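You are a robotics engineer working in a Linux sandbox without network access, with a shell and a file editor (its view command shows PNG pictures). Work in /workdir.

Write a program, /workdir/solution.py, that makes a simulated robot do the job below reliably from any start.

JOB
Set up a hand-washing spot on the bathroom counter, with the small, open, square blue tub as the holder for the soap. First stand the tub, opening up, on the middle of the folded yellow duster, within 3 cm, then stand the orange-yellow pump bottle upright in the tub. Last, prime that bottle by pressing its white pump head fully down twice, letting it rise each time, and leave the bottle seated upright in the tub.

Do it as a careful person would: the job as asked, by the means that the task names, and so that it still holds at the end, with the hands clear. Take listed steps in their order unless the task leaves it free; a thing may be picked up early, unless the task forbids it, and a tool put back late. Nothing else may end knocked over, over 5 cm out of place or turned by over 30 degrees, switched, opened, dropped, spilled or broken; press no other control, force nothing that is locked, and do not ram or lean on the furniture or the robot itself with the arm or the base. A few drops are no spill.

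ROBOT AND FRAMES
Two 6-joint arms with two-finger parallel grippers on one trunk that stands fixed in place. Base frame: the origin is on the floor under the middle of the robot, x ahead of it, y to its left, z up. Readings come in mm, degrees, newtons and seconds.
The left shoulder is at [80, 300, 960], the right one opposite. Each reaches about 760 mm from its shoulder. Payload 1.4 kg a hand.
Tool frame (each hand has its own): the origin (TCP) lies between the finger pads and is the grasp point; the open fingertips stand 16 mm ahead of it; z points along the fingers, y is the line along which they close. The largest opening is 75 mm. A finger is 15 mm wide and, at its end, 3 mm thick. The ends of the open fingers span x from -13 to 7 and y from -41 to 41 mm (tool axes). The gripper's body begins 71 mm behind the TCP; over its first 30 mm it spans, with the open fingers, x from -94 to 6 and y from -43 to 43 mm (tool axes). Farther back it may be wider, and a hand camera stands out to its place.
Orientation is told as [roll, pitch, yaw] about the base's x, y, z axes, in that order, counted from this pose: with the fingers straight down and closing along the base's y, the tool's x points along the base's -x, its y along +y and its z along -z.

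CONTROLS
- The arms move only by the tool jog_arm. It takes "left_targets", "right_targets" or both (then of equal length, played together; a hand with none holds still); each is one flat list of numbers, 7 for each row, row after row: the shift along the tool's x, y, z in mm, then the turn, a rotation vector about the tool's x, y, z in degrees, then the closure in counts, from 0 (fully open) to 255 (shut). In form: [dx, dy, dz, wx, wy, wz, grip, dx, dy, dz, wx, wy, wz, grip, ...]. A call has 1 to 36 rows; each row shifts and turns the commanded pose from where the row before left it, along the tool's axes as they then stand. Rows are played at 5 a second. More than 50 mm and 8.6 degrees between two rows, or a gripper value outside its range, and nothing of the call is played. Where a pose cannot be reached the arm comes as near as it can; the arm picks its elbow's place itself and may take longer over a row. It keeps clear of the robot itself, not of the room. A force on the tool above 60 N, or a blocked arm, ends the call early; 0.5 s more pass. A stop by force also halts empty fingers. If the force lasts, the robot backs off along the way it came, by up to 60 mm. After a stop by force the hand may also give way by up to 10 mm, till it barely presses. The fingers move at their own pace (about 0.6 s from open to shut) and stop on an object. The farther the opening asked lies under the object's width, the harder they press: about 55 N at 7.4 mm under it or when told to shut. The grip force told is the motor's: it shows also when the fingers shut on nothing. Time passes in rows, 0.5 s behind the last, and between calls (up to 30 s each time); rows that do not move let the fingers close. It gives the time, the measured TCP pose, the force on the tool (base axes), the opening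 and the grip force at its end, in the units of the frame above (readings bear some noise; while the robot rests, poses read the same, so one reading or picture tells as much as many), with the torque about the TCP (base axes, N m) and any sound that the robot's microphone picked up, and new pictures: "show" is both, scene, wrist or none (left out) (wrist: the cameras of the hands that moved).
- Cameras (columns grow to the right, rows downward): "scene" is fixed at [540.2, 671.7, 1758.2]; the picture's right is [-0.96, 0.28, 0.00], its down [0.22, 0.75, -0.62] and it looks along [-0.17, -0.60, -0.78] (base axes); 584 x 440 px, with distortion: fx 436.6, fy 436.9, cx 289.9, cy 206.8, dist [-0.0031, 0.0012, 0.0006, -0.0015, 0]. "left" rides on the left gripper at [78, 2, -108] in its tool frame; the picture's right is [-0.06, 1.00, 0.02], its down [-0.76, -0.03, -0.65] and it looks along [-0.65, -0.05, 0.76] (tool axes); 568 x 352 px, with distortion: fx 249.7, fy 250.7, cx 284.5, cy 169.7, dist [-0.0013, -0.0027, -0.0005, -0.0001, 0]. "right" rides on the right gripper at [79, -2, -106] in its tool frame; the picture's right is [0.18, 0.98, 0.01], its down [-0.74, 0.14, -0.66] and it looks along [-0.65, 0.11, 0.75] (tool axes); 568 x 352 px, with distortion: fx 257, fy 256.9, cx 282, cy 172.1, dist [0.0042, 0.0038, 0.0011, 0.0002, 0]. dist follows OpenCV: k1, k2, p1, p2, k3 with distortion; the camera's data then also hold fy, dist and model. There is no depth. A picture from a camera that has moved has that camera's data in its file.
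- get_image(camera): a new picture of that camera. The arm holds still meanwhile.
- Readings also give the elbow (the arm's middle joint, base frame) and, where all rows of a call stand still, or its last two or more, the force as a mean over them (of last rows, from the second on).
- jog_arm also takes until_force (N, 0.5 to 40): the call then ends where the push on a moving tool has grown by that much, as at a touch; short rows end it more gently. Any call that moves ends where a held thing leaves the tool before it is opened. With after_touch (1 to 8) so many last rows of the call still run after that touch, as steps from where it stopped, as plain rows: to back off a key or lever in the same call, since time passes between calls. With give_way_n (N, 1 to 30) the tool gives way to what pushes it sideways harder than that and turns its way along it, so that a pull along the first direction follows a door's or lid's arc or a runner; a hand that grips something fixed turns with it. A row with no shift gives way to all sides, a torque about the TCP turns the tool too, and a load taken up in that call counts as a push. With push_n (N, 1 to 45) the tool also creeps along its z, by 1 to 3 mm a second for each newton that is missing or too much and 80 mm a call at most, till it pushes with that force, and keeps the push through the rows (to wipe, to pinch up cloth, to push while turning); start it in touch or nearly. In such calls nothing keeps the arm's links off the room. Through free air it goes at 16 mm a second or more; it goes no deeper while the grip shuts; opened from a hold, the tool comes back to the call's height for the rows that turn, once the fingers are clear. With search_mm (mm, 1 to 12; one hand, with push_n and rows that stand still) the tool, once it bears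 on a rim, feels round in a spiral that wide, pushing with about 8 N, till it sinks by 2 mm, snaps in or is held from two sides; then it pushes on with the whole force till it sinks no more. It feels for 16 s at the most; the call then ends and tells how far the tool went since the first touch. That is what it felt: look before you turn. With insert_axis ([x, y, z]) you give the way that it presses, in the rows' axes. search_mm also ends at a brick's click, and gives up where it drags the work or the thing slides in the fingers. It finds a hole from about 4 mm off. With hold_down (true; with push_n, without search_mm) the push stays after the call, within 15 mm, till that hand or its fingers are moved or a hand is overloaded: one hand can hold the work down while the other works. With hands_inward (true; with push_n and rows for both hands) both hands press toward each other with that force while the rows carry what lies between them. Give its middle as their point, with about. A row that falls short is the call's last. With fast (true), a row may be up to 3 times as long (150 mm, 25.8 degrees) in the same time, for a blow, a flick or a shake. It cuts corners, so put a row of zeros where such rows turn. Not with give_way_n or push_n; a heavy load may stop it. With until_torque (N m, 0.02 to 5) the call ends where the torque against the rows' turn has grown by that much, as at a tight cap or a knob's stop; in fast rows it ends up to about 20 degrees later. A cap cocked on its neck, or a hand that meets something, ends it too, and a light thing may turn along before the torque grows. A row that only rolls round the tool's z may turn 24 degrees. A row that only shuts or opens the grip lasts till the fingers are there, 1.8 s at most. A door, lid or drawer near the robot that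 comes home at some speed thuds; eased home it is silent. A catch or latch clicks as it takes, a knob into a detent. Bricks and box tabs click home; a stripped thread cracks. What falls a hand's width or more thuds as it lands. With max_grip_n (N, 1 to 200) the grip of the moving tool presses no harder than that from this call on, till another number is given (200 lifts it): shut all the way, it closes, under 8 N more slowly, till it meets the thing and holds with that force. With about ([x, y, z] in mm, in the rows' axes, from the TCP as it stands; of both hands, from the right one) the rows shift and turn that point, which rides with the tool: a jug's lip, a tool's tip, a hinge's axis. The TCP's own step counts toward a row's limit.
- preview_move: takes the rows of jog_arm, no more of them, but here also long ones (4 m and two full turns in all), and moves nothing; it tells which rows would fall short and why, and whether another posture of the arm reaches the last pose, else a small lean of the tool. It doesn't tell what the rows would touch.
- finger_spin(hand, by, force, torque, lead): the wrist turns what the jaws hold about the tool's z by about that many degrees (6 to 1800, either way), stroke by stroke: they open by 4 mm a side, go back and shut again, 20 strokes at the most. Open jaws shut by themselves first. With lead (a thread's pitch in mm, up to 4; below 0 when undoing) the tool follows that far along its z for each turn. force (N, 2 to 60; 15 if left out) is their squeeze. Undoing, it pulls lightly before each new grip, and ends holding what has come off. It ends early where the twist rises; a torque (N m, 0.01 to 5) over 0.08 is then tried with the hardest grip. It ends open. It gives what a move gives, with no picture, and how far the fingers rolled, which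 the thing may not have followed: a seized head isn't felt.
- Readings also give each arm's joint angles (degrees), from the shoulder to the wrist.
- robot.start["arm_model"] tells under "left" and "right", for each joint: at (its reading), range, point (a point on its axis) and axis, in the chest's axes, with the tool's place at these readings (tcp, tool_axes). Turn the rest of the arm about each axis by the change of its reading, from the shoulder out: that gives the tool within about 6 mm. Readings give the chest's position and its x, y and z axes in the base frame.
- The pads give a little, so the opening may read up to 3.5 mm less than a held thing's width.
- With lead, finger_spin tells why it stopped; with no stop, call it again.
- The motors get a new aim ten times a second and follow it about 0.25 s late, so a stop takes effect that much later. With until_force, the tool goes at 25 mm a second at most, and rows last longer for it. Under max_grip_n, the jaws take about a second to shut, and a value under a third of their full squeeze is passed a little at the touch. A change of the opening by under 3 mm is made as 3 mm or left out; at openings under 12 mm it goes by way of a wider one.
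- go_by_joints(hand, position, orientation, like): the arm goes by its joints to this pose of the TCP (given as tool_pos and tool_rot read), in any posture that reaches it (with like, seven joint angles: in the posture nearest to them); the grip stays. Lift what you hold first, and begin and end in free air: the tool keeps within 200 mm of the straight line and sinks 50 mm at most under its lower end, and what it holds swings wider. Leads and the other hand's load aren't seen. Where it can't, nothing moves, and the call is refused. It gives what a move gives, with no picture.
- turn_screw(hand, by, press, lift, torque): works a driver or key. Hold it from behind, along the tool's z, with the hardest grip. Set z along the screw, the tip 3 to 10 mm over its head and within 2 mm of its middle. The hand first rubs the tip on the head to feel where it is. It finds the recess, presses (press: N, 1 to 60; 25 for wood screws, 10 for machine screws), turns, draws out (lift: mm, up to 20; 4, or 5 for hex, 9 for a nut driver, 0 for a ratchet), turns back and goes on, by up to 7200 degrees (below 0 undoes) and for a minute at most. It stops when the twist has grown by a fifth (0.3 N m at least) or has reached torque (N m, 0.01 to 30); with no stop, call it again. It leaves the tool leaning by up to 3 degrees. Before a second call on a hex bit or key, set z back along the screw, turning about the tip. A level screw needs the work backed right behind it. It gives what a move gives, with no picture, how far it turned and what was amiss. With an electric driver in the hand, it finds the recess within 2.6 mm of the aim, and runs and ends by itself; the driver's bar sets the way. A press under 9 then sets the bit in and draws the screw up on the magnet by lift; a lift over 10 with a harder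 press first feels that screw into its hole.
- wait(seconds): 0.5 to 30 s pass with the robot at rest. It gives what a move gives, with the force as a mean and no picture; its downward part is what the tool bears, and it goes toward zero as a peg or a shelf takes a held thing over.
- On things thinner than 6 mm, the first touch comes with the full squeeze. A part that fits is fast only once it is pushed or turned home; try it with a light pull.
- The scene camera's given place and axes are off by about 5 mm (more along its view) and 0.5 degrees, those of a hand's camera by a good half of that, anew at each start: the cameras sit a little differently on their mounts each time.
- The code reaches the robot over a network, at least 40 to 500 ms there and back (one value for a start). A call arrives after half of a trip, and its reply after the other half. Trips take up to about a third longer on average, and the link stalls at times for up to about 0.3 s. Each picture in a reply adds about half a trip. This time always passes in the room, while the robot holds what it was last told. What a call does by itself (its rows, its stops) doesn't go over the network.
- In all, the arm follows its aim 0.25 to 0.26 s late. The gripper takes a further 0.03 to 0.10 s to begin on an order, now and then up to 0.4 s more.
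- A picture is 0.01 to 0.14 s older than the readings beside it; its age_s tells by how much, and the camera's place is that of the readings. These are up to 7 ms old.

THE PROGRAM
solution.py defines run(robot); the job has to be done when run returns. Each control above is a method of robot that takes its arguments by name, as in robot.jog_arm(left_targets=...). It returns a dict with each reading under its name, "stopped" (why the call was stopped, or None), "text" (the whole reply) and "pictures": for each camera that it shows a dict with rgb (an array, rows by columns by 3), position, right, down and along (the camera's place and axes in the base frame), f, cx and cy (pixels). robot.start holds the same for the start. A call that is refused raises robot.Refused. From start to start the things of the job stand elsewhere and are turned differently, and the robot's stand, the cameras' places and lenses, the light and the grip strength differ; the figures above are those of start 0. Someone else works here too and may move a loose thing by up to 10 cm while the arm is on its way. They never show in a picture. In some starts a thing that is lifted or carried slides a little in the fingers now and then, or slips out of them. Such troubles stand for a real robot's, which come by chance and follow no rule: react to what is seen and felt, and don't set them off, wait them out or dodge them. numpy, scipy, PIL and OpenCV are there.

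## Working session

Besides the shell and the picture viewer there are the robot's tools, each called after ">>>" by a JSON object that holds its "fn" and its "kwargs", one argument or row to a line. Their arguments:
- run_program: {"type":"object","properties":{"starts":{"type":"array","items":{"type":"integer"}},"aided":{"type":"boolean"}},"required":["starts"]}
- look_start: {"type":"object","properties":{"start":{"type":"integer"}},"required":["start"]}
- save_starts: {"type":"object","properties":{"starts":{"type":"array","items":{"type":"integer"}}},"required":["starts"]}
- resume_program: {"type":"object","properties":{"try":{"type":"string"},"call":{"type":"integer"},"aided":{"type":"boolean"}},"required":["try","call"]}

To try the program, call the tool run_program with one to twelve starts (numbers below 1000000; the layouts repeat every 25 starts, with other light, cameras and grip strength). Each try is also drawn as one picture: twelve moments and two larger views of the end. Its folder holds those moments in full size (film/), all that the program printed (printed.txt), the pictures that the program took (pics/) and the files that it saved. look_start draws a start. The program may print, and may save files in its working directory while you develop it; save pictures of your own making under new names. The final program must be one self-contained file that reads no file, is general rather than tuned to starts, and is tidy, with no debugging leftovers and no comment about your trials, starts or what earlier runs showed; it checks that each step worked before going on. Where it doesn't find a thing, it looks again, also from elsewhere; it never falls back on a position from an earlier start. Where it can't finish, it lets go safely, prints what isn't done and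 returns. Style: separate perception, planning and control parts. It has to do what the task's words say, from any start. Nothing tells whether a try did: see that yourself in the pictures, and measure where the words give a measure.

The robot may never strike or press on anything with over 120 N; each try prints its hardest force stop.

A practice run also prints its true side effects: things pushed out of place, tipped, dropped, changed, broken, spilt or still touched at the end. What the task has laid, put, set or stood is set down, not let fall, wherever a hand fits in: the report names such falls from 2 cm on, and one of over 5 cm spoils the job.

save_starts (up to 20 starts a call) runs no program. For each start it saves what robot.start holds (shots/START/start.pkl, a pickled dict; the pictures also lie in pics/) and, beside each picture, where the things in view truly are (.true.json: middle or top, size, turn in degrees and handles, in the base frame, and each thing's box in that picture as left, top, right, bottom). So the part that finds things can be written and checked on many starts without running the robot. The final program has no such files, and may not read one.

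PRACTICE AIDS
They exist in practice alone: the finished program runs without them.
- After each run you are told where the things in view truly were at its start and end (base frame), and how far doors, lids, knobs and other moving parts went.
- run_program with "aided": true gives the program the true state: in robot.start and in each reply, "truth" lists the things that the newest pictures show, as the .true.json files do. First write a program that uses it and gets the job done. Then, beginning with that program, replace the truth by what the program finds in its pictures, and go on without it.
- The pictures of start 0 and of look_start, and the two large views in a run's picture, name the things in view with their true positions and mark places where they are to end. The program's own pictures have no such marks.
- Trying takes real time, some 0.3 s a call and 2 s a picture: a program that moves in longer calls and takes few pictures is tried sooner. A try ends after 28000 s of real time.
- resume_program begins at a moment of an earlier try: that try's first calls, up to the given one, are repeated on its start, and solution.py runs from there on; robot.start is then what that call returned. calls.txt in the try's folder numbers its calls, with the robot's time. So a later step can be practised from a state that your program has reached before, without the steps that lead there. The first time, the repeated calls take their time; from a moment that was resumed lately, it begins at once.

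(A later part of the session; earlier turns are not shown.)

>>> {"fn": "run_program", "kwargs": {
  "starts": [15,16,17,18,19,20,21,22,23,24]
}}

```text
start 15: the program ran to its end; ended at 256 s after 196 calls; force stops 0; side effects: none; picture: runs/030_start15/film.png
truly, at the start (base frame, mm): detergent cup middle [506.0, -275.0, 915.0], turned 156.0 degrees; folded duster middle [510.0, 299.0, 897.0]; hand wash pump bottle middle [610.0, 24.0, 955.0], turned -7.0 degrees; hand wash pump bottle pump middle [609.0, 19.0, 1051.0], slid to -0.0 (shut 0.0, open 12.0); spectacles middle [669.0, 260.0, 908.0], turned -85.0 degrees; rinsing cup middle [640.0, -107.0, 925.0], turned 29.0 degrees; dental retainer middle [687.0, 410.0, 892.0], turned 2.0 degrees; silver bangle middle [694.0, 98.0, 891.0], turned 42.0 degrees; counter left door middle [452.0, 236.0, 475.0], turned to 0.0 degrees (shut 0.0, open 105.0); ultrasonic cleaner start button middle [740.0, 221.0, 934.0], slid to -0.0 (shut 0.0, open 3.0)
truly, at the end (base frame, mm): detergent cup middle [513.0, 299.0, 927.0], turned -90.0 degrees; folded duster middle [510.0, 299.0, 896.0]; hand wash pump bottle middle [509.0, 295.0, 972.0], turned 19.0 degrees; washer cup top [513.0, 299.0, 904.0], turned -90.0 degrees; hand wash pump bottle pump middle [510.0, 290.0, 1067.0], slid to -0.0 (shut 0.0, open 12.0); spectacles middle [669.0, 260.0, 908.0], turned -85.0 degrees
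truly, parts that move: hand wash pump bottle pump slides from 0 (shut) to 12 (open) mm: -0 at the start, -0 to 12 on the way, -0 at the end; counter left door turns from 0 (shut) to 105 (open) degrees: 0 at the start, 0 to 0 on the way, 0 at the end; ultrasonic cleaner start button slides from 0 (shut) to 3 (open) mm: -0 at the start, -0 to -0 on the way, -0 at the end; counter top right drawer slides from 0 (shut) to 391 (open) mm: 0 at the start, 0 to 0 on the way, 0 at the end; facial steamer switch slides from 0 (shut) to 12 (open) mm: 0 at the start, 0 to 0 on the way, 0 at the end; straightener jaw turns from 0 (shut) to 10 (open) degrees: -0 at the start, -0 to -0 on the way, -0 at the end; hair dryer switch slides from 0 (shut) to 18 (open) mm: 0 at the start, 0 to 0 on the way, 0 at the end; counter right door turns from 0 (shut) to 105 (open) degrees: 0 at the start, 0 to 0 on the way, 0 at the end
Done.

start 16: the program ran to its end; ended at 144 s after 127 calls; force stops 0; side effects: none; picture: runs/030_start16/film.png
truly, at the start (base frame, mm): detergent cup middle [461.0, -185.0, 902.0], turned -155.0 degrees; folded duster middle [500.0, 221.0, 883.0]; hand wash pump bottle middle [540.0, -29.0, 942.0], turned 69.0 degrees; washer cup top [461.0, -185.0, 878.0], turned -155.0 degrees; hand wash pump bottle pump middle [545.0, -31.0, 1038.0], slid to -0.0 (shut 0.0, open 12.0); spectacles middle [688.0, 203.0, 895.0], turned -113.0 degrees; rinsing cup middle [653.0, -113.0, 912.0], turned -64.0 degrees; dental retainer middle [738.0, 356.0, 879.0], turned -6.0 degrees; counter top right drawer middle [587.0, -579.0, 705.0], slid to 0.0 (shut 0.0, open 391.0)
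truly, at the end (base frame, mm): detergent cup middle [502.0, 223.0, 914.0], turned -100.0 degrees; folded duster middle [500.0, 221.0, 882.0]; hand wash pump bottle middle [502.0, 223.0, 958.0], turned 94.0 degrees; washer cup top [502.0, 223.0, 890.0], turned -100.0 degrees; hand wash pump bottle pump middle [508.0, 224.0, 1054.0], slid to -0.0 (shut 0.0, open 12.0)
truly, parts that move: hand wash pump bottle pump slides from 0 (shut) to 12 (open) mm: -0 at the start, -0 to 12 on the way, -0 at the end; counter top right drawer slides from 0 (shut) to 391 (open) mm: 0 at the start, 0 to 0 on the way, 0 at the end; facial steamer switch slides from 0 (shut) to 12 (open) mm: 0 at the start, 0 to 0 on the way, 0 at the end; ultrasonic cleaner start button slides from 0 (shut) to 3 (open) mm: -0 at the start, -0 to -0 on the way, -0 at the end; ultrasonic cleaner lid turns from 0 (shut) to 98 (open) degrees: -0 at the start, -0 to -0 on the way, -0 at the end; ultraviolet steriliser start button slides from 0 (shut) to 3 (open) mm: -0 at the start, -0 to -0 on the way, -0 at the end
Done.

start 17: the program ran to its end; ended at 91 s after 123 calls; force stops 0; side effects: none; picture: runs/030_start17/film.png
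truly, at the start (base frame, mm): detergent cup middle [552.0, -58.0, 910.0], turned -87.0 degrees; folded duster middle [504.0, 223.0, 892.0]; hand wash pump bottle middle [582.0, 34.0, 951.0], turned 100.0 degrees; hand wash pump bottle pump middle [588.0, 35.0, 1046.0], slid to -0.0 (shut 0.0, open 12.0); spectacles middle [683.0, 278.0, 903.0], turned -88.0 degrees; counter top right drawer middle [668.0, -523.0, 714.0], slid to 0.0 (shut 0.0, open 391.0); dental retainer middle [687.0, 424.0, 887.0], turned 2.0 degrees; silver bangle middle [681.0, 141.0, 887.0], turned 0.0 degrees; rinsing cup middle [753.0, -81.0, 920.0], turned -47.0 degrees; tablet middle [672.0, 23.0, 888.0], turned -135.0 degrees; hair dryer middle [798.0, -291.0, 920.0], turned -88.0 degrees; tablet middle [694.0, 13.0, 888.0], turned 81.0 degrees; pill dish middle [687.0, 26.0, 888.0], turned -27.0 degrees; ultrasonic cleaner start button middle [742.0, 236.0, 930.0], slid to -0.0 (shut 0.0, open 3.0); counter left door middle [454.0, 249.0, 470.0], turned to 0.0 degrees (shut 0.0, open 105.0); tablet middle [693.0, 38.0, 888.0], turned -27.0 degrees
truly, at the end (base frame, mm): detergent cup middle [504.0, 220.0, 928.0], turned -9.0 degrees; folded duster middle [504.0, 223.0, 892.0]; hand wash pump bottle middle [582.0, 34.0, 951.0], turned 100.0 degrees; washer cup top [505.0, 221.0, 905.0], turned -9.0 degrees; hand wash pump bottle pump middle [588.0, 35.0, 1046.0], slid to -0.0 (shut 0.0, open 12.0)
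truly, parts that move: hand wash pump bottle pump slides from 0 (shut) to 12 (open) mm: -0 at the start, -0 to -0 on the way, -0 at the end; counter top right drawer slides from 0 (shut) to 391 (open) mm: 0 at the start, 0 to 0 on the way, 0 at the end; ultrasonic cleaner start button slides from 0 (shut) to 3 (open) mm: -0 at the start, -0 to -0 on the way, -0 at the end; counter left door turns from 0 (shut) to 105 (open) degrees: 0 at the start, 0 to 0 on the way, 0 at the end; facial steamer switch slides from 0 (shut) to 12 (open) mm: 0 at the start, 0 to 0 on the way, 0 at the end; hair dryer switch slides from 0 (shut) to 18 (open) mm: 0 at the start, 0 to 0 on the way, 0 at the end; counter right door turns from 0 (shut) to 105 (open) degrees: 0 at the start, 0 to 0 on the way, 0 at the end; ultrasonic cleaner lid turns from 0 (shut) to 98 (open) degrees: -0 at the start, -0 to -0 on the way, -0 at the end
Trying again: no hand can bring the bottle there
Trying again: no hand can bring the bottle there
Trying again: no hand can bring the bottle there
Trying again: no hand can bring the bottle there
Trying again: no hand can bring the bottle there
Trying again: no hand can bring the bottle there
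Trying again: no hand can bring the bottle there
Trying again: no hand can bring the bottle there
Trying again: no hand can bring the bottle there
Trying again: no hand can bring the bottle there
Trying again: no hand can bring the bottle there
Trying again: no hand can bring the bottle there
Not done: stand the bottle in the tub; press the pump twice

start 18: the program ran to its end; ended at 272 s after 196 calls; force stops 0; side effects: none; picture: runs/030_start18/film.png
truly, at the start (base frame, mm): detergent cup middle [486.0, -220.0, 916.0], turned -113.0 degrees; folded duster middle [501.0, 263.0, 898.0]; hand wash pump bottle middle [526.0, -14.0, 957.0], turned -165.0 degrees; washer cup top [486.0, -220.0, 893.0], turned -113.0 degrees; hand wash pump bottle pump middle [524.0, -9.0, 1052.0], slid to -0.0 (shut 0.0, open 12.0); spectacles middle [661.0, 265.0, 909.0], turned -93.0 degrees; rinsing cup middle [619.0, -128.0, 926.0], turned -27.0 degrees; dental retainer middle [678.0, 410.0, 893.0], turned -3.0 degrees; counter top right drawer middle [577.0, -532.0, 720.0], slid to 0.0 (shut 0.0, open 391.0); silver bangle middle [669.0, 119.0, 893.0], turned -3.0 degrees; ultrasonic cleaner start button middle [716.0, 217.0, 936.0], slid to -0.0 (shut 0.0, open 3.0); tablet middle [616.0, 5.0, 894.0], turned -129.0 degrees; counter left door middle [430.0, 255.0, 476.0], turned to 0.0 degrees (shut 0.0, open 105.0); tablet middle [635.0, 22.0, 894.0], turned -21.0 degrees; pill dish middle [631.0, 10.0, 894.0], turned -21.0 degrees; tablet middle [639.0, -2.0, 894.0], turned 87.0 degrees
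truly, at the end (base frame, mm): detergent cup middle [503.0, 263.0, 928.0], turned -94.0 degrees; folded duster middle [501.0, 263.0, 897.0]; hand wash pump bottle middle [502.0, 263.0, 973.0], turned -139.0 degrees; washer cup top [503.0, 263.0, 905.0], turned -94.0 degrees; hand wash pump bottle pump middle [498.0, 267.0, 1068.0], slid to -0.0 (shut 0.0, open 12.0); spectacles middle [661.0, 265.0, 909.0], turned -93.0 degrees
truly, parts that move: hand wash pump bottle pump slides from 0 (shut) to 12 (open) mm: -0 at the start, -0 to 12 on the way, -0 at the end; counter top right drawer slides from 0 (shut) to 391 (open) mm: 0 at the start, 0 to 0 on the way, 0 at the end; ultrasonic cleaner start button slides from 0 (shut) to 3 (open) mm: -0 at the start, -0 to -0 on the way, -0 at the end; counter left door turns from 0 (shut) to 105 (open) degrees: 0 at the start, 0 to 0 on the way, 0 at the end; facial steamer switch slides from 0 (shut) to 12 (open) mm: 0 at the start, 0 to 0 on the way, 0 at the end; hair dryer switch slides from 0 (shut) to 18 (open) mm: 0 at the start, 0 to 0 on the way, 0 at the end; ultrasonic cleaner lid turns from 0 (shut) to 98 (open) degrees: -0 at the start, -0 to -0 on the way, -0 at the end; ultraviolet steriliser start button slides from 0 (shut) to 3 (open) mm: -0 at the start, -0 to -0 on the way, -0 at the end
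Trying again: the tub is not where it was
Done.

start 19: the program ran to its end; ended at 222 s after 184 calls; force stops 0; side effects: none; picture: runs/030_start19/film.png
truly, at the start (base frame, mm): detergent cup middle [550.0, -220.0, 912.0], turned 0.0 degrees; folded duster middle [453.0, 196.0, 894.0]; hand wash pump bottle middle [502.0, 19.0, 952.0], turned -52.0 degrees; washer cup top [550.0, -220.0, 888.0], turned 0.0 degrees; hand wash pump bottle pump middle [498.0, 16.0, 1048.0], slid to -0.0 (shut 0.0, open 12.0); spectacles middle [593.0, 308.0, 905.0], turned -84.0 degrees; dental retainer middle [636.0, 458.0, 889.0], turned 2.0 degrees; silver bangle middle [649.0, 167.0, 888.0], turned 2.0 degrees; ultrasonic cleaner start button middle [688.0, 269.0, 931.0], slid to -0.0 (shut 0.0, open 3.0); counter top right drawer middle [604.0, -489.0, 715.0], slid to 0.0 (shut 0.0, open 391.0); tablet middle [643.0, 78.0, 890.0], turned 2.0 degrees; tablet middle [632.0, 55.0, 890.0], turned -106.0 degrees; pill dish middle [643.0, 65.0, 890.0], turned 2.0 degrees; counter left door middle [400.0, 285.0, 472.0], turned to 0.0 degrees (shut 0.0, open 105.0); tablet middle [655.0, 58.0, 890.0], turned 110.0 degrees; rinsing cup middle [667.0, -56.0, 922.0], turned -25.0 degrees
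truly, at the end (base frame, mm): detergent cup middle [455.0, 197.0, 924.0], turned 76.0 degrees; folded duster middle [453.0, 196.0, 892.0]; hand wash pump bottle middle [447.0, 196.0, 968.0], turned -36.0 degrees; washer cup top [455.0, 197.0, 900.0], turned 76.0 degrees; hand wash pump bottle pump middle [443.0, 191.0, 1064.0], slid to -0.0 (shut 0.0, open 12.0); spectacles middle [593.0, 308.0, 905.0], turned -84.0 degrees; dental retainer middle [636.0, 458.0, 889.0], turned 2.0 degrees
truly, parts that move: hand wash pump bottle pump slides from 0 (shut) to 12 (open) mm: -0 at the start, -0 to 12 on the way, -0 at the end; ultrasonic cleaner start button slides from 0 (shut) to 3 (open) mm: -0 at the start, -0 to -0 on the way, -0 at the end; counter top right drawer slides from 0 (shut) to 391 (open) mm: 0 at the start, 0 to 0 on the way, 0 at the end; counter left door turns from 0 (shut) to 105 (open) degrees: 0 at the start, 0 to 0 on the way, 0 at the end; hair dryer switch slides from 0 (shut) to 18 (open) mm: 0 at the start, 0 to 0 on the way, 0 at the end; straightener jaw turns from 0 (shut) to 10 (open) degrees: -0 at the start, -0 to -0 on the way, -0 at the end; facial steamer switch slides from 0 (shut) to 12 (open) mm: 0 at the start, 0 to 0 on the way, 0 at the end; ultrasonic cleaner lid turns from 0 (shut) to 98 (open) degrees: -0 at the start, -0 to -0 on the way, -0 at the end
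Done.

start 20: the program ran to its end; ended at 174 s after 144 calls; force stops 0; side effects: none; picture: runs/030_start20/film.png
truly, at the start (base frame, mm): detergent cup middle [498.0, -38.0, 908.0], turned 154.0 degrees; folded duster middle [507.0, 261.0, 890.0]; hand wash pump bottle middle [537.0, 89.0, 949.0], turned 145.0 degrees; washer cup top [498.0, -38.0, 885.0], turned 154.0 degrees; hand wash pump bottle pump middle [540.0, 93.0, 1044.0], slid to -0.0 (shut 0.0, open 12.0); spectacles middle [661.0, 348.0, 901.0], turned -84.0 degrees; counter top right drawer middle [693.0, -453.0, 712.0], slid to 0.0 (shut 0.0, open 391.0); tablet middle [648.0, 95.0, 887.0], turned -110.0 degrees; tablet middle [661.0, 118.0, 887.0], turned -2.0 degrees; dental retainer middle [657.0, 493.0, 885.0], turned 6.0 degrees; silver bangle middle [692.0, 197.0, 885.0], turned 2.0 degrees; pill dish middle [660.0, 105.0, 886.0], turned -2.0 degrees; tablet middle [672.0, 96.0, 887.0], turned 106.0 degrees; ultrasonic cleaner start button middle [722.0, 309.0, 928.0], slid to -0.0 (shut 0.0, open 3.0); rinsing cup middle [672.0, 15.0, 918.0], turned 29.0 degrees; counter left door middle [434.0, 305.0, 468.0], turned to 0.0 degrees (shut 0.0, open 105.0)
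truly, at the end (base frame, mm): detergent cup middle [511.0, 264.0, 920.0], turned 178.0 degrees; folded duster middle [507.0, 261.0, 889.0]; hand wash pump bottle middle [510.0, 264.0, 965.0], turned 156.0 degrees; washer cup top [512.0, 264.0, 897.0], turned 178.0 degrees; hand wash pump bottle pump middle [512.0, 269.0, 1061.0], slid to -0.0 (shut 0.0, open 12.0); spectacles middle [661.0, 348.0, 901.0], turned -84.0 degrees; dental retainer middle [657.0, 493.0, 885.0], turned 6.0 degrees
truly, parts that move: hand wash pump bottle pump slides from 0 (shut) to 12 (open) mm: -0 at the start, -0 to 12 on the way, -0 at the end; counter top right drawer slides from 0 (shut) to 391 (open) mm: 0 at the start, 0 to 0 on the way, 0 at the end; ultrasonic cleaner start button slides from 0 (shut) to 3 (open) mm: -0 at the start, -0 to -0 on the way, -0 at the end; counter left door turns from 0 (shut) to 105 (open) degrees: 0 at the start, 0 to 0 on the way, 0 at the end; facial steamer switch slides from 0 (shut) to 12 (open) mm: 0 at the start, 0 to 0 on the way, 0 at the end; ultrasonic cleaner lid turns from 0 (shut) to 98 (open) degrees: -0 at the start, -0 to -0 on the way, -0 at the end
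Done.

start 21: the program ran to its end; ended at 216 s after 196 calls; force stops 0; side effects: none; picture: runs/030_start21/film.png
truly, at the start (base frame, mm): detergent cup middle [493.0, -234.0, 902.0], turned 152.0 degrees; folded duster middle [487.0, 263.0, 884.0]; hand wash pump bottle middle [493.0, 24.0, 942.0], turned -136.0 degrees; hand wash pump bottle pump middle [490.0, 28.0, 1038.0], slid to -0.0 (shut 0.0, open 12.0); spectacles middle [638.0, 275.0, 895.0], turned -90.0 degrees; dental retainer middle [648.0, 421.0, 879.0], turned 0.0 degrees; silver bangle middle [636.0, 128.0, 878.0], turned 3.0 degrees; rinsing cup middle [599.0, -61.0, 912.0], turned 42.0 degrees; ultrasonic cleaner start button middle [695.0, 230.0, 921.0], slid to -0.0 (shut 0.0, open 3.0); counter top right drawer middle [591.0, -525.0, 705.0], slid to 0.0 (shut 0.0, open 391.0); tablet middle [624.0, 41.0, 880.0], turned 21.0 degrees; pill dish middle [629.0, 29.0, 880.0], turned 21.0 degrees; toothbrush middle [630.0, 585.0, 882.0], turned -92.0 degrees; counter left door middle [408.0, 255.0, 462.0], turned to 0.0 degrees (shut 0.0, open 105.0); hair dryer middle [730.0, -299.0, 912.0], turned -90.0 degrees
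truly, at the end (base frame, mm): detergent cup middle [488.0, 262.0, 914.0], turned -94.0 degrees; folded duster middle [487.0, 263.0, 882.0]; hand wash pump bottle middle [489.0, 261.0, 958.0], turned -109.0 degrees; washer cup top [488.0, 262.0, 890.0], turned -94.0 degrees; hand wash pump bottle pump middle [484.0, 263.0, 1054.0], slid to -0.0 (shut 0.0, open 12.0); spectacles middle [638.0, 275.0, 895.0], turned -90.0 degrees; dental retainer middle [648.0, 421.0, 879.0], turned 0.0 degrees
truly, parts that move: hand wash pump bottle pump slides from 0 (shut) to 12 (open) mm: -0 at the start, -0 to 12 on the way, -0 at the end; ultrasonic cleaner start button slides from 0 (shut) to 3 (open) mm: -0 at the start, -0 to -0 on the way, -0 at the end; counter top right drawer slides from 0 (shut) to 391 (open) mm: 0 at the start, 0 to 0 on the way, 0 at the end; counter left door turns from 0 (shut) to 105 (open) degrees: 0 at the start, 0 to 0 on the way, 0 at the end; hair dryer switch slides from 0 (shut) to 18 (open) mm: 0 at the start, 0 to 0 on the way, 0 at the end; facial steamer switch slides from 0 (shut) to 12 (open) mm: 0 at the start, 0 to 0 on the way, 0 at the end; straightener jaw turns from 0 (shut) to 10 (open) degrees: -0 at the start, -0 to -0 on the way, -0 at the end; ultrasonic cleaner lid turns from 0 (shut) to 98 (open) degrees: -0 at the start, -0 to -0 on the way, -0 at the end
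Done.

start 22: the program ran to its end; ended at 217 s after 208 calls; force stops 0; side effects: none; picture: runs/030_start22/film.png
truly, at the start (base frame, mm): detergent cup middle [420.0, -204.0, 901.0], turned 120.0 degrees; folded duster middle [519.0, 286.0, 884.0]; hand wash pump bottle middle [541.0, 68.0, 942.0], turned -64.0 degrees; washer cup top [420.0, -204.0, 878.0], turned 120.0 degrees; hand wash pump bottle pump middle [536.0, 65.0, 1037.0], slid to -0.0 (shut 0.0, open 12.0); counter top right drawer middle [632.0, -529.0, 705.0], slid to 0.0 (shut 0.0, open 391.0); spectacles middle [673.0, 271.0, 894.0], turned -90.0 degrees; dental retainer middle [678.0, 432.0, 878.0], turned -5.0 degrees; silver bangle middle [667.0, 127.0, 878.0], turned -45.0 degrees; rinsing cup middle [668.0, -102.0, 911.0], turned 52.0 degrees; straightener jaw middle [754.0, -609.0, 920.0], turned to -0.0 degrees (shut 0.0, open 10.0); ultrasonic cleaner start button middle [731.0, 226.0, 921.0], slid to -0.0 (shut 0.0, open 3.0); hair dryer cord middle [814.0, -426.0, 888.0]; hair dryer middle [769.0, -302.0, 911.0], turned -90.0 degrees; counter left door middle [443.0, 249.0, 461.0], turned to 0.0 degrees (shut 0.0, open 105.0)
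truly, at the end (base frame, mm): detergent cup middle [523.0, 287.0, 914.0], turned 179.0 degrees; folded duster middle [519.0, 286.0, 882.0]; hand wash pump bottle middle [520.0, 288.0, 958.0], turned -40.0 degrees; washer cup top [523.0, 286.0, 890.0], turned 179.0 degrees; hand wash pump bottle pump middle [516.0, 284.0, 1054.0], slid to -0.0 (shut 0.0, open 12.0); spectacles middle [673.0, 271.0, 894.0], turned -90.0 degrees; dental retainer middle [678.0, 432.0, 878.0], turned -5.0 degrees
truly, parts that move: hand wash pump bottle pump slides from 0 (shut) to 12 (open) mm: -0 at the start, -0 to 12 on the way, -0 at the end; counter top right drawer slides from 0 (shut) to 391 (open) mm: 0 at the start, 0 to 0 on the way, 0 at the end; straightener jaw turns from 0 (shut) to 10 (open) degrees: -0 at the start, -0 to -0 on the way, -0 at the end; ultrasonic cleaner start button slides from 0 (shut) to 3 (open) mm: -0 at the start, -0 to -0 on the way, -0 at the end; counter left door turns from 0 (shut) to 105 (open) degrees: 0 at the start, 0 to 0 on the way, 0 at the end; facial steamer switch slides from 0 (shut) to 12 (open) mm: 0 at the start, 0 to 0 on the way, 0 at the end; hair dryer switch slides from 0 (shut) to 18 (open) mm: 0 at the start, 0 to 0 on the way, 0 at the end; ultrasonic cleaner lid turns from 0 (shut) to 98 (open) degrees: -0 at the start, -0 to -0 on the way, -0 at the end
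Trying again: the tub is not where it was
Done.

start 23: the program ran to its end; ended at 183 s after 152 calls; force stops 0; side effects: none; picture: runs/030_start23/film.png
truly, at the start (base frame, mm): detergent cup middle [492.0, -76.0, 907.0], turned -77.0 degrees; folded duster middle [567.0, 236.0, 889.0]; hand wash pump bottle middle [547.0, 30.0, 947.0], turned -57.0 degrees; washer cup top [492.0, -76.0, 883.0], turned -77.0 degrees; hand wash pump bottle pump middle [542.0, 28.0, 1043.0], slid to -0.0 (shut 0.0, open 12.0); spectacles middle [715.0, 190.0, 900.0], turned -96.0 degrees; dental retainer middle [741.0, 349.0, 884.0], turned -38.0 degrees; rinsing cup middle [648.0, -206.0, 917.0], turned -19.0 degrees; tablet middle [624.0, -73.0, 885.0], turned -162.0 degrees; tablet middle [640.0, -91.0, 885.0], turned 54.0 degrees; toothbrush middle [741.0, 499.0, 888.0], turned -98.0 degrees; pill dish middle [640.0, -77.0, 885.0], turned -54.0 degrees; ultrasonic cleaner start button middle [766.0, 139.0, 926.0], slid to -0.0 (shut 0.0, open 3.0); silver bangle middle [713.0, 44.0, 883.0], turned -6.0 degrees; tablet middle [650.0, -69.0, 885.0], turned -54.0 degrees; ultraviolet steriliser start button middle [813.0, 405.0, 911.0], slid to -0.0 (shut 0.0, open 3.0)
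truly, at the end (base frame, mm): detergent cup middle [555.0, 239.0, 919.0], turned -7.0 degrees; folded duster middle [566.0, 236.0, 888.0]; hand wash pump bottle middle [556.0, 235.0, 964.0], turned -36.0 degrees; washer cup top [555.0, 239.0, 896.0], turned -7.0 degrees; hand wash pump bottle pump middle [553.0, 231.0, 1059.0], slid to -0.0 (shut 0.0, open 12.0)
truly, parts that move: hand wash pump bottle pump slides from 0 (shut) to 12 (open) mm: -0 at the start, -0 to 12 on the way, -0 at the end; ultrasonic cleaner start button slides from 0 (shut) to 3 (open) mm: -0 at the start, -0 to -0 on the way, -0 at the end; ultraviolet steriliser start button slides from 0 (shut) to 3 (open) mm: -0 at the start, -0 to -0 on the way, -0 at the end; counter top right drawer slides from 0 (shut) to 391 (open) mm: 0 at the start, 0 to 0 on the way, 0 at the end; facial steamer switch slides from 0 (shut) to 12 (open) mm: 0 at the start, 0 to 0 on the way, 0 at the end; ultrasonic cleaner lid turns from 0 (shut) to 98 (open) degrees: -0 at the start, -0 to -0 on the way, -0 at the end
Done.

start 24: the program ran to its end; ended at 146 s after 141 calls; force stops 0; side effects: none; picture: runs/030_start24/film.png
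truly, at the start (base frame, mm): detergent cup middle [480.0, -178.0, 904.0], turned -42.0 degrees; folded duster middle [458.0, 259.0, 886.0]; hand wash pump bottle middle [526.0, 32.0, 944.0], turned 50.0 degrees; washer cup top [480.0, -178.0, 880.0], turned -42.0 degrees; hand wash pump bottle pump middle [531.0, 28.0, 1040.0], slid to -0.0 (shut 0.0, open 12.0); spectacles middle [626.0, 252.0, 897.0], turned -86.0 degrees; dental retainer middle [623.0, 381.0, 881.0], turned -25.0 degrees; rinsing cup middle [644.0, -127.0, 914.0], turned -36.0 degrees; silver bangle middle [656.0, 104.0, 880.0], turned 6.0 degrees; ultrasonic cleaner start button middle [700.0, 219.0, 923.0], slid to -0.0 (shut 0.0, open 3.0); toothbrush middle [613.0, 569.0, 884.0], turned -88.0 degrees; ultraviolet steriliser start button middle [700.0, 489.0, 908.0], slid to -0.0 (shut 0.0, open 3.0); counter left door middle [412.0, 225.0, 464.0], turned to 0.0 degrees (shut 0.0, open 105.0); tablet middle [641.0, -10.0, 882.0], turned -106.0 degrees; toothbrush middle [645.0, 581.0, 884.0], turned -84.0 degrees; tablet middle [653.0, 13.0, 882.0], turned 2.0 degrees
truly, at the end (base frame, mm): detergent cup middle [463.0, 261.0, 916.0], turned -6.0 degrees; folded duster middle [458.0, 259.0, 884.0]; hand wash pump bottle middle [465.0, 261.0, 960.0], turned 74.0 degrees; washer cup top [463.0, 261.0, 892.0], turned -6.0 degrees; hand wash pump bottle pump middle [470.0, 260.0, 1056.0], slid to -0.0 (shut 0.0, open 12.0); dental retainer middle [623.0, 381.0, 881.0], turned -25.0 degrees; spectacles middle [626.0, 252.0, 897.0], turned -86.0 degrees; toothbrush middle [613.0, 569.0, 884.0], turned -88.0 degrees
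truly, parts that move: hand wash pump bottle pump slides from 0 (shut) to 12 (open) mm: -0 at the start, -0 to 12 on the way, -0 at the end; ultrasonic cleaner start button slides from 0 (shut) to 3 (open) mm: -0 at the start, -0 to -0 on the way, -0 at the end; ultraviolet steriliser start button slides from 0 (shut) to 3 (open) mm: -0 at the start, -0 to -0 on the way, -0 at the end; counter left door turns from 0 (shut) to 105 (open) degrees: 0 at the start, 0 to 0 on the way, 0 at the end; facial steamer switch slides from 0 (shut) to 12 (open) mm: 0 at the start, 0 to 0 on the way, 0 at the end; hair dryer switch slides from 0 (shut) to 18 (open) mm: 0 at the start, 0 to 0 on the way, 0 at the end; ultrasonic cleaner lid turns from 0 (shut) to 98 (open) degrees: -0 at the start, -0 to -0 on the way, -0 at the end
Done.
```

View /workdir/runs/030_start17/film.png

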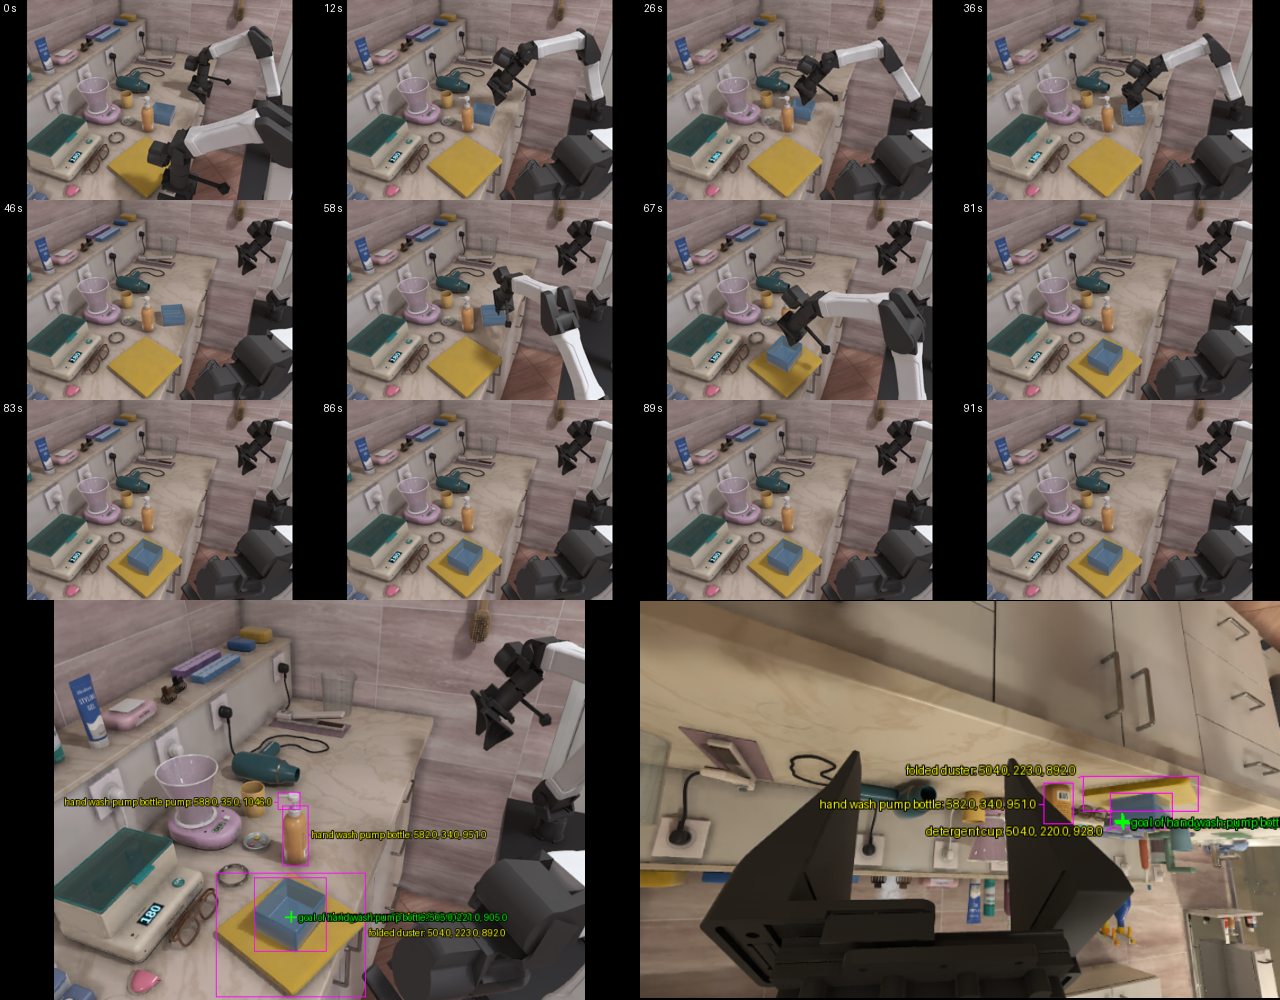

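```bash
cd /workdir/dev && cp ../solution.py solution_v1_final.py && cat p0_head.py p2_planning.py
```

```text
"""Set up a hand-washing spot: tub on the duster, pump bottle in the tub, pump primed twice.

Perception fits the things' outlines to the pictures and tracks them together with the hands.
Planning chooses grasps, places and routes. Control carries out the steps and checks each one.
Lengths are in mm, angles in degrees and forces in N, all in the robot's base frame.
"""
import contextlib
import itertools

import cv2
import numpy as np
from scipy.spatial import cKDTree
from scipy.spatial.transform import Rotation

SIDES = ("left", "right")
UP = np.array([0.0, 0.0, 1.0])
FINGERS_DOWN = np.diag([-1.0, 1.0, -1.0])


class Trouble(Exception):
    """A step did not work."""


def other(side):
    return "right" if side == "left" else "left"


# ======================================================================================
# Geometry
# ======================================================================================

def turn(vector):
    """Rotation matrix of a rotation vector."""
    return cv2.Rodrigues(np.radians(np.asarray(vector, float)))[0]


def turn_vector(matrix):
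    return Rotation.from_matrix(matrix).as_rotvec(degrees=True)


def heading(angle):
    """Level unit vector at this angle from the x axis."""
    return np.array([np.cos(np.radians(angle)), np.sin(np.radians(angle)), 0.0])


def bearing(vector):
    return float(np.degrees(np.arctan2(vector[1], vector[0])))


def level(vector):
    return np.array([vector[0], vector[1], 0.0])


def length(vector):
    return float(np.linalg.norm(vector))


def wrap(angle, period=360.0):
    return (angle + period / 2) % period - period / 2


def ramp(value, low, high):
    return np.clip((value - low) / (high - low), 0, 1)


class Pose:
    """A place and an orientation; `a @ b` chains poses, `pose(points)` maps points."""

    def __init__(self, pos=(0, 0, 0), rot=np.eye(3)):
        self.pos, self.rot = np.array(pos, float), np.array(rot, float)

    def __matmul__(self, inner):
        return Pose(self(inner.pos), self.rot @ inner.rot)

    def __call__(self, points):
        return np.asarray(points, float) @ self.rot.T + self.pos

    def inverse(self):
        return Pose(-self.rot.T @ self.pos, self.rot.T)

    def shifted(self, shift):
        return Pose(self.pos + shift, self.rot)

    def stepped(self, step):
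        """Shifted by step[:3] and turned about its own place by step[3:6], in base axes."""
        return Pose(self.pos + step[:3], turn(step[3:6]) @ self.rot)

    def step_to(self, goal):
        return np.r_[goal.pos - self.pos, turn_vector(goal.rot @ self.rot.T)]

    def lean(self):
        """Angle between the pose's z axis and the vertical."""
        return float(np.degrees(np.arccos(np.clip(self.rot[2, 2], -1, 1))))

    def leaning(self):
        """The least rotation that takes the vertical to the pose's z axis."""
        return turn(self.lean() * heading(bearing(self.rot[:, 2]) + 90))


def attitude(azimuth, tilt):
    """Tool orientation with the fingers raised from straight down by tilt, toward azimuth."""
    return turn([0, 0, azimuth]) @ turn([0, -tilt, 0]) @ FINGERS_DOWN


def tool_reading(reply, side):
    angles = Rotation.from_euler("xyz", reply[side + "_tool_rot"], degrees=True)
    return Pose(reply[side + "_tool_pos"], angles.as_matrix() @ FINGERS_DOWN)


def carry_over(origin, point):
    """Matrix that tells how a small step of a body about origin moves its pose at point."""
    matrix = np.eye(6)
    matrix[:3, 3:] = np.radians(np.cross(np.eye(3), point - origin).T)
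    return matrix


# ======================================================================================
# Planning
# ======================================================================================

WIDE_OPEN, WALL_OPENING = 75.0, 34.0
WALL_GRIP_HEIGHT, BOTTLE_GRIP_HEIGHT = 37.0, 86.0
WEIGHTS = {"tub": 0.5, "bottle": 3.0}
# The heel of each hand: the straight front edge of a finger's base plate, between the open
# fingers. It is close to the soft wrist, which suits it for pressing the pump, and the pump's
# nozzle has room beside it whichever way it points.
HEEL = {"left": np.array([4.0, 4.0, -61.5]), "right": np.array([4.0, -4.0, -61.5])}
PRESS_FORCES = range(8, 49, 4)
ARM_REACH = 720.0


def cheapest_first(options):
    """Those options, each led by its price, that are possible at all, in the order of their prices."""
    return sorted((option for option in options if option[0] < np.inf), key=lambda option: option[0])


class Kinematics:
    """One arm's joint model, as told at the start."""

    JOINTS = [0, 1, 3, 4, 5, 6]
    LEAST_ELBOW_BEND = 33.0
    MOST_WIND_UP = 32.3  # an arm whose tool is turned farther from its command counts as blocked
    STIFFNESS = np.array([80, 80, 80, 10, 10, 10]) * 1000 * np.radians(1) ** 2  # N mm per square degree

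    def __init__(self, start, side):
        model = start["arm_model"][side]
        chest = Pose(start["chest position"], np.array(start["chest axes"]).T)
        self.home = np.array(model["at"])[self.JOINTS]
        self.low, self.high = (np.array(model["range"])[self.JOINTS] + [4, -4]).T
        self.low[2] = self.LEAST_ELBOW_BEND
        self.points = chest(np.array(model["point"])[self.JOINTS])
        axes = np.array(model["axis"])[self.JOINTS] @ chest.rot.T
        self.axes = axes / np.linalg.norm(axes, axis=1, keepdims=True)
        self.tool = chest @ Pose(model["tcp"], Rotation.from_matrix(np.array(model["tool_axes"]).T).as_matrix())

    def forward(self, joints):
        """The tool's pose, and how it steps per degree of each joint."""
        link, points, axes = Pose(), [], []
        for point, axis, angle in zip(self.points, self.axes, joints - self.home):
            points.append(link(point))
            axes.append(link.rot @ axis)
            rotation = turn(axis * angle)
            link = link @ Pose(point - rotation @ point, rotation)
        tool = link @ self.tool
        return tool, np.c_[np.radians(np.cross(axes, tool.pos - np.array(points))), axes].T

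    def inverse(self, target, guess=None):
        """Joint angles that reach the target, or None."""
        joints = self.home if guess is None else guess
        scale = np.array([1, 1, 1, 4, 4, 4.0])
        for _ in range(16):
            tool, jacobian = self.forward(joints)
            miss, jacobian = scale * tool.step_to(target), scale[:, None] * jacobian
            if length(miss) < 0.5:
                return joints
            change = np.linalg.solve(jacobian.T @ jacobian + 0.02 * np.eye(6), jacobian.T @ miss)
            joints = np.clip(joints + change * min(1, 25 / np.abs(change).max()), self.low, self.high)
        return None

    def wound_up(self, joints, force, point):
        """The joint command with which the arm, held at these angles, pushes with force at a tool point."""
        tool, jacobian = self.forward(joints)
        return joints + force @ (carry_over(tool.pos, tool(point)) @ jacobian)[:3] / self.STIFFNESS

    def pressing(self, pose, force, point):
        """The command with which the tool at pose presses down at one of its points, with the force
        or as hard as it can. It rolls forward over that point as far as it must to spare the wrist."""
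        options, axis = [(0, 0, pose)], heading(self.azimuth(pose.pos) + 90)
        for roll in range(-10, 15):
            rotation = turn(roll * axis) @ pose.rot
            joints = self.inverse(Pose(pose(point) - rotation @ point, rotation))
            if joints is not None:
                per_newton = self.wound_up(joints, -UP, point) - joints
                most = min(force, self.MOST_WIND_UP / abs(per_newton[1:4].sum()))
                options.append((most, -abs(roll), self.forward(joints + most * per_newton)[0]))
        return max(options, key=lambda option: option[:2])[2]

    def azimuth(self, point):
        return bearing(point - self.points[0])


def hand_spheres(opening):
    """The hand as spheres (x, y, z, radius) in the tool frame: fingers, body, wrist and camera."""
    finger = [(3, 1, 13, 3), (-4, 1, 12, 3), (2, 2, 2, 4), (-7, 2, 0, 4), (1, 4, -12, 5), (-11, 4, -16, 5),
              (0, 7, -28, 7), (-20, 6, -34, 6), (-2, 10, -46, 9), (-30, 8, -50, 8),
              (-3, 11, -64, 10), (-30, 11, -66, 10), (-55, 10, -66, 10), (-80, 10, -70, 10)]
    spheres = [(x, sign * (opening / 2 + y), z, r) for x, y, z, r in finger for sign in (-1, 1)]
    spheres += [(x, y, -86, 15) for x in (-9, -32, -56, -79) for y in (-32, 0, 32)]
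    spheres += [(-44, 0, z, 36) for z in (-120, -150, -180)] + [(-60, 0, -215, 50)]
    spheres += [(x, 0, -130, 8) for x in (10, 35, 60)] + [(90, 0, -119, 19)]
    return np.array(spheres, float)


def box_distance(points, half, height):
    beyond = np.abs(points - height / 2 * UP) - [half, half, height / 2]
    return np.linalg.norm(np.maximum(beyond, 0), axis=1) + np.minimum(beyond.max(1), 0)


def cylinder_distance(points, radius, bottom, top):
    beyond = np.c_[np.hypot(points[:, 0], points[:, 1]) - radius,
                   np.maximum(bottom - points[:, 2], points[:, 2] - top)]
    return np.linalg.norm(np.maximum(beyond, 0), axis=1) + np.minimum(beyond.max(1), 0)


def thing_distance(thing, points):
    """Distance of points from a thing; the pump's nozzle counts as pointing every way."""
    local = thing.nominal(np.zeros(9), points)
    if thing.name == "duster":
        return box_distance(local, DUSTER_HALF, DUSTER_HEIGHT)
    if thing.name == "tub":
        hollow = box_distance(local - TUB_FLOOR * UP, TUB_HALF - TUB_WALL, 500)
        return np.maximum(box_distance(local, TUB_HALF, TUB_HEIGHT), -hollow)
    return np.minimum.reduce([cylinder_distance(local, BOTTLE_RADIUS, 0, BOTTLE_SHOULDER - 4),
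                              cylinder_distance(local, COLLAR_RADIUS, 0, PUMP_TOP),
                              cylinder_distance(local, NOZZLE_REACH, PUMP_TOP - 12, PUMP_TOP)])


def between(start, end, shift=20.0, angle=6.0):
    """Evenly spaced poses on the straight way from start (left out) to end."""
    step = start.step_to(end)
    count = max(1, int(np.ceil(max(length(step[:3]) / shift, length(step[3:]) / angle))))
    return [start.stepped(step * (i + 1) / count) for i in range(count)]


class Grasp:
    """A way to take a thing: the tub by the middle of a wall, the bottle round its body.
    The hand's poses follow the thing's newest estimate."""

    def __init__(self, thing, side, azimuth, tilt, wall=0):
        self.thing, self.side, self.azimuth, self.tilt, self.wall = thing, side, azimuth, tilt, wall
        self.opening = WALL_OPENING if wall else WIDE_OPEN

    def pose(self):
        thing, azimuth, spot = self.thing, self.azimuth, BOTTLE_GRIP_HEIGHT * UP
        if self.wall:
            yaw = bearing(thing.pose.rot[:, 0])
            azimuth += wrap(yaw - azimuth, 90)
            spot = (TUB_HALF - TUB_WALL / 2) * heading(azimuth - yaw + 90 * self.wall) + WALL_GRIP_HEIGHT * UP
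        return Pose(thing.body(points=spot), thing.pose.leaning() @ attitude(azimuth, self.tilt))

    def approach(self, pose):
        """A look-out pose, a pose just clear of the thing, and pose itself."""
        offsets = ((-70, 0, 75), (-12, 0, 48)) if self.wall else ((-115, 0, 25), (-62, 0, 8))
        return [pose @ Pose(offset @ attitude(0, self.tilt)) for offset in offsets] + [pose]


class Planner:
    """Chooses grasps, places and routes that the arms reach and that keep clear of things."""

    def __init__(self, start, world):
        self.world = world
        self.arms = {side: Kinematics(start, side) for side in SIDES}

    def joints(self, side, pose, guess=None):
        return self.arms[side].inverse(pose @ self.world.error[side].inverse(), guess)

    def reaches(self, side, poses):
        joints = None
        for pose in poses:
            joints = self.joints(side, pose, joints)
            if joints is None:
                return False
        return True

    def reach(self, side, point):
        """How far out from the shoulder a point lies."""
        return length(level(point - self.arms[side].points[0]))

    def nearest_side(self, point):
        return min(SIDES, key=lambda side: self.reach(side, point))

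    def drawn_in(self, point, reach, most):
        """The point, moved by no more than most toward the nearest shoulder if it lies beyond reach."""
        way = level(point - self.arms[self.nearest_side(point)].points[0])
        return point - np.clip(length(way) - reach, 0, most) * way / length(way)

    def distance(self, points, ignore=()):
        """Distance of points from the things and the clutter."""
        world = self.world
        gaps = [thing_distance(thing, points) for thing in world.things if thing.found and thing not in ignore]
        return np.minimum.reduce(gaps + [world.worktop.distance(points, world.counter)])

    def clearance(self, side, poses, opening, ignore=()):
        """Least gap that the hand and its load keep at each of these poses."""
        world, spheres = self.world, hand_spheres(opening)
        for thing in world.things:
            if thing.holder == side:
                outer = thing.points[:: max(1, len(thing.points) // 70)]
                load = thing.in_hand(np.r_[outer, outer * [1, 1, 0.5]])
                spheres, ignore = np.r_[spheres, np.c_[load, np.full(len(load), 3)]], (*ignore, thing)
        points = np.concatenate([pose(spheres[:, :3]) for pose in poses])
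        other_hand = world.tool(other(side))([-30, 0, -90])
        shoulder = self.arms[side].points[1]
        gaps = np.minimum.reduce([self.distance(points, ignore), points[:, 2] - world.counter + 6,
                                  np.linalg.norm(points - other_hand, axis=1) - 125,
                                  (points - shoulder)[:, [0, 2]].max(1) - 60])
        return (gaps.reshape(len(poses), -1) - spheres[:, 3]).min(1)

    def park_pose(self, side):
        """Drawn back to the side, out of the scene camera's way, looking over the counter."""
        sign = 1 if side == "left" else -1
        shoulder = self.arms[side].points[1]
        return Pose(shoulder + [165, sign * 100, 75], attitude(-sign * 22, 35))

    def search_poses(self, side):
        """Other places before the counter from which a hand's camera overlooks it."""
        sign = 1 if side == "left" else -1
        shoulder = self.arms[side].points[1]
        return [Pose(shoulder + [ahead, sign * out, up], attitude(sign * azimuth, tilt))
                for ahead, out, up, azimuth, tilt in ((210, 0, 130, 15, 25), (220, -140, 110, -45, 30))]

    def route(self, side, goal, opening, anyway=False):
        """Via poses, ending with goal, of a short and low way that keeps clear of everything;
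        with anyway, as clear as can be."""
        start = self.world.tool(side)
        loaded = any(thing.holder == side for thing in self.world.things)
        middle = start.stepped(start.step_to(goal) / 2)
        options = [(0, [goal])]
        for back, up in itertools.product((0, 30, 60, 90, 120, 160, 200), (0, 30, 70, 120, 180)):
            shift, price = np.array([-back, 0, up]), back + (2 if loaded else 0.8) * up
            first, second, third = (pose.shifted(shift) for pose in (start, middle, goal))
            options += [(price + 1, [second, goal]), (1.3 * price + 2, [first, goal]),
                        (1.3 * price + 2, [third, goal]), (1.5 * price + 3, [first, third, goal])]
        at_ends = self.clearance(side, [start, goal], opening)
        best, least = None, np.inf
        for price, vias in cheapest_first(options):
            if price >= least:
                break
            poses = [pose for a, b in zip([start] + vias, vias) for pose in between(a, b)]
            places = np.array([pose.pos for pose in poses])
            wanted = np.minimum.reduce([gap - 2 + 0.2 * np.linalg.norm(places - end.pos, axis=1)
                                        for gap, end in zip(at_ends, (start, goal))])
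            gaps = self.clearance(side, poses, opening)
            price += 40 * max(0, (np.minimum(wanted, 24) - gaps).max())
            clear = anyway or (gaps > np.minimum(wanted - 6, 3)).all()
            if price < least and clear and self.reaches(side, poses[2:] or [goal]):
                best, least = vias, price
        if best is None:
            raise Trouble(f"no clear way for the {side} hand")
        return best

    def grasps(self, thing, side):
        """Feasible grasps of the thing where it stands, as (price, grasp), cheapest first."""
        radial = self.arms[side].azimuth(thing.pose.pos)
        if thing is self.world.tub:
            along = wrap(bearing(thing.pose.rot[:, 0]) - radial, 90)
            swings = [swing for swing in (along - 90, along, along + 90) if abs(swing) < 65]
            options = [Grasp(thing, side, radial + swing, tilt, wall)
                       for swing in swings for tilt in (25, 35, 43, 50) for wall in (-1, 1)]
        else:
            options = [Grasp(thing, side, radial + swing, 69) for swing in range(-60, 61, 10)]
        priced = []
        for grasp in options:
            poses = grasp.approach(grasp.pose())
            gap = self.clearance(side, poses, grasp.opening, ignore=(thing,)).min()
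            if gap > 2 and self.reaches(side, poses + [poses[-1].shifted(self.reserve(thing, radial))]):
                price = 0.3 * abs(grasp.azimuth - radial) + 0.5 * grasp.tilt + 4 * max(0, 25 - gap)
                priced.append((price, grasp))
        return cheapest_first(priced)

    def reserve(self, thing, azimuth):
        """A shift up and outward that the arm must still manage at a grasp or a release."""
        return 12 * heading(azimuth) + (40 if thing is self.world.tub else 80) * UP

    def release_pose(self, in_hand, spot, azimuth):
        """Tool pose, facing azimuth, that stands a thing held like this upright on the spot."""
        hand = in_hand.inverse()
        return Pose(spot, turn([0, 0, azimuth + 90 - bearing(hand.rot[:, 1])])) @ hand

    def release(self, grasp, spot):
        """The cheapest azimuth at which the hand can leave the thing on the spot, as (price, azimuth)."""
        thing, side = grasp.thing, grasp.side
        in_hand = thing.in_hand if thing.holder else grasp.pose().inverse() @ thing.pose
        radial = self.arms[side].azimuth(spot)
        options = []
        for swing in range(-50, 51, 10):
            poses = grasp.approach(self.release_pose(in_hand, spot, radial + swing))
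            gap = self.clearance(side, poses, grasp.opening, ignore=(thing,)).min()
            if gap > 2:
                options.append((0.3 * abs(swing) + 4 * max(0, 20 - gap), radial + swing, poses))
        for price, azimuth, poses in cheapest_first(options):
            if self.reaches(side, [poses[-1].shifted(self.reserve(thing, radial))] + poses):
                return price, azimuth
        return np.inf, None

    def direct_transfer(self, spot, grasps):
        """The best of these grasps for a carry straight to the spot, as (price, grasp, azimuth)."""
        best = (np.inf, None, None)
        for price, grasp in grasps:
            if price < best[0]:
                more, azimuth = self.release(grasp, spot)
                best = min(best, (price + more, grasp, azimuth), key=lambda option: option[0])
        return best

    def transfer(self, thing, spot):
        """The next leg of bringing the thing to the spot, as (grasp, relay, azimuth). The relay is
        None for the spot itself, else a free place from which the other hand can take over."""
        grasps = {side: self.grasps(thing, side) for side in SIDES}
        least, grasp, azimuth = self.direct_transfer(spot, grasps["left"] + grasps["right"])
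        best = (grasp, None, azimuth)
        taker = self.nearest_side(spot)
        workable = 0
        for price, place in self.relay_places(thing, taker):
            if price + 40 >= least or workable == 6:
                break
            first, grasp, azimuth = self.direct_transfer(place, grasps[other(taker)])
            if grasp is None:
                continue
            stood, in_hand = thing.pose, grasp.pose().inverse() @ thing.pose
            thing.pose = self.release_pose(in_hand, place, azimuth) @ in_hand
            second = self.direct_transfer(spot, self.grasps(thing, taker))[0]
            thing.pose = stood
            workable += second < np.inf
            if price + first + second < least:
                least, best = price + first + second, (grasp, place, azimuth)
        if best[0] is None:
            raise Trouble(f"no hand can bring the {thing.name} there")
        return best

    def crampedness(self, thing, place, ignore=()):
        """The price of standing the thing at a place near other things or the counter's edge."""
        rim = np.hypot(thing.points[:, 0], thing.points[:, 1]).max()
        gap = self.distance(place + np.outer((5, 30, 55), UP), (thing, *ignore)).min() - rim
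        depth = self.world.worktop.depth(place)
        return 2 * max(0, 35 - gap) + max(0, 105 - depth) if gap > 0 and depth > 70 else np.inf

    def counter_places(self, thing, origin, per_mm):
        """Places on the counter for the thing, as (price, place), dearer with the distance from origin."""
        places = np.array(list(itertools.product(range(400, 660, 25), range(-420, 421, 30), [self.world.counter])))
        return [(self.crampedness(thing, place) + per_mm * length(level(place - origin)), place) for place in places]

    def relay_places(self, thing, taker):
        """Free places within both arms' reach, as (price, place), cheapest first; for the tub these
        include the duster."""
        duster, origin = self.world.duster, thing.pose.pos
        places = self.counter_places(thing, origin, 0.1)
        if thing is self.world.tub:
            places += [(25 + self.crampedness(thing, place, (duster,)), place)
                       for place in duster.pose(list(itertools.product((-45, 0, 45), (-45, 0, 45), [DUSTER_HEIGHT])))]
        farthest = min(670, self.reach(taker, origin) - 15)
        return cheapest_first((30 + price + 0.5 * max(0, self.reach(taker, place) - 580), place)
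                              for price, place in places
                              if self.reach(taker, place) < farthest and self.reach(other(taker), place) < ARM_REACH)

    def refuge(self, grasp, origin):
        """A free place near origin, and an azimuth, to put the grasped thing aside."""
        for _, place in cheapest_first(self.counter_places(grasp.thing, origin, 0.4)):
            azimuth = self.release(grasp, place)[1] if self.reach(grasp.side, place) < ARM_REACH else None
            if azimuth is not None:
                return place, azimuth
        raise Trouble(f"there is no room to set the {grasp.thing.name} down")

    def press_pose(self, side, tilt):
        """Tool pose with the heel of the hand on the middle of the pump head."""
        head = self.world.bottle.body(points=PUMP_TOP * UP)
        rotation = attitude(self.arms[side].azimuth(head), tilt)
        return Pose(head - rotation @ HEEL[side], rotation)

    def press_approach(self, side, tilt):
        """A look-out pose, a pose that scoops the fingertips over the nozzle, and one over the head."""
        pose, scoop = self.press_pose(side, tilt), self.press_pose(side, 72)
        back = -heading(self.arms[side].azimuth(pose.pos))
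        return [pose.shifted(105 * back + 45 * UP), scoop.shifted(55 * back + 48 * UP),
                pose.shifted((5 + 13 / np.tan(np.radians(tilt))) * UP)]

    def presser(self):
        """The side and the least tilt with which a hand reaches the pump; steep hands press hardest."""
        first = self.nearest_side(self.world.bottle.pose.pos)
        for tilt, side in itertools.product(range(30, 66, 3), (first, other(first))):
            if self.reaches(side, self.press_approach(side, tilt) + [self.press_pose(side, tilt)]):
                return side, tilt
        raise Trouble("no hand reaches the pump")
```

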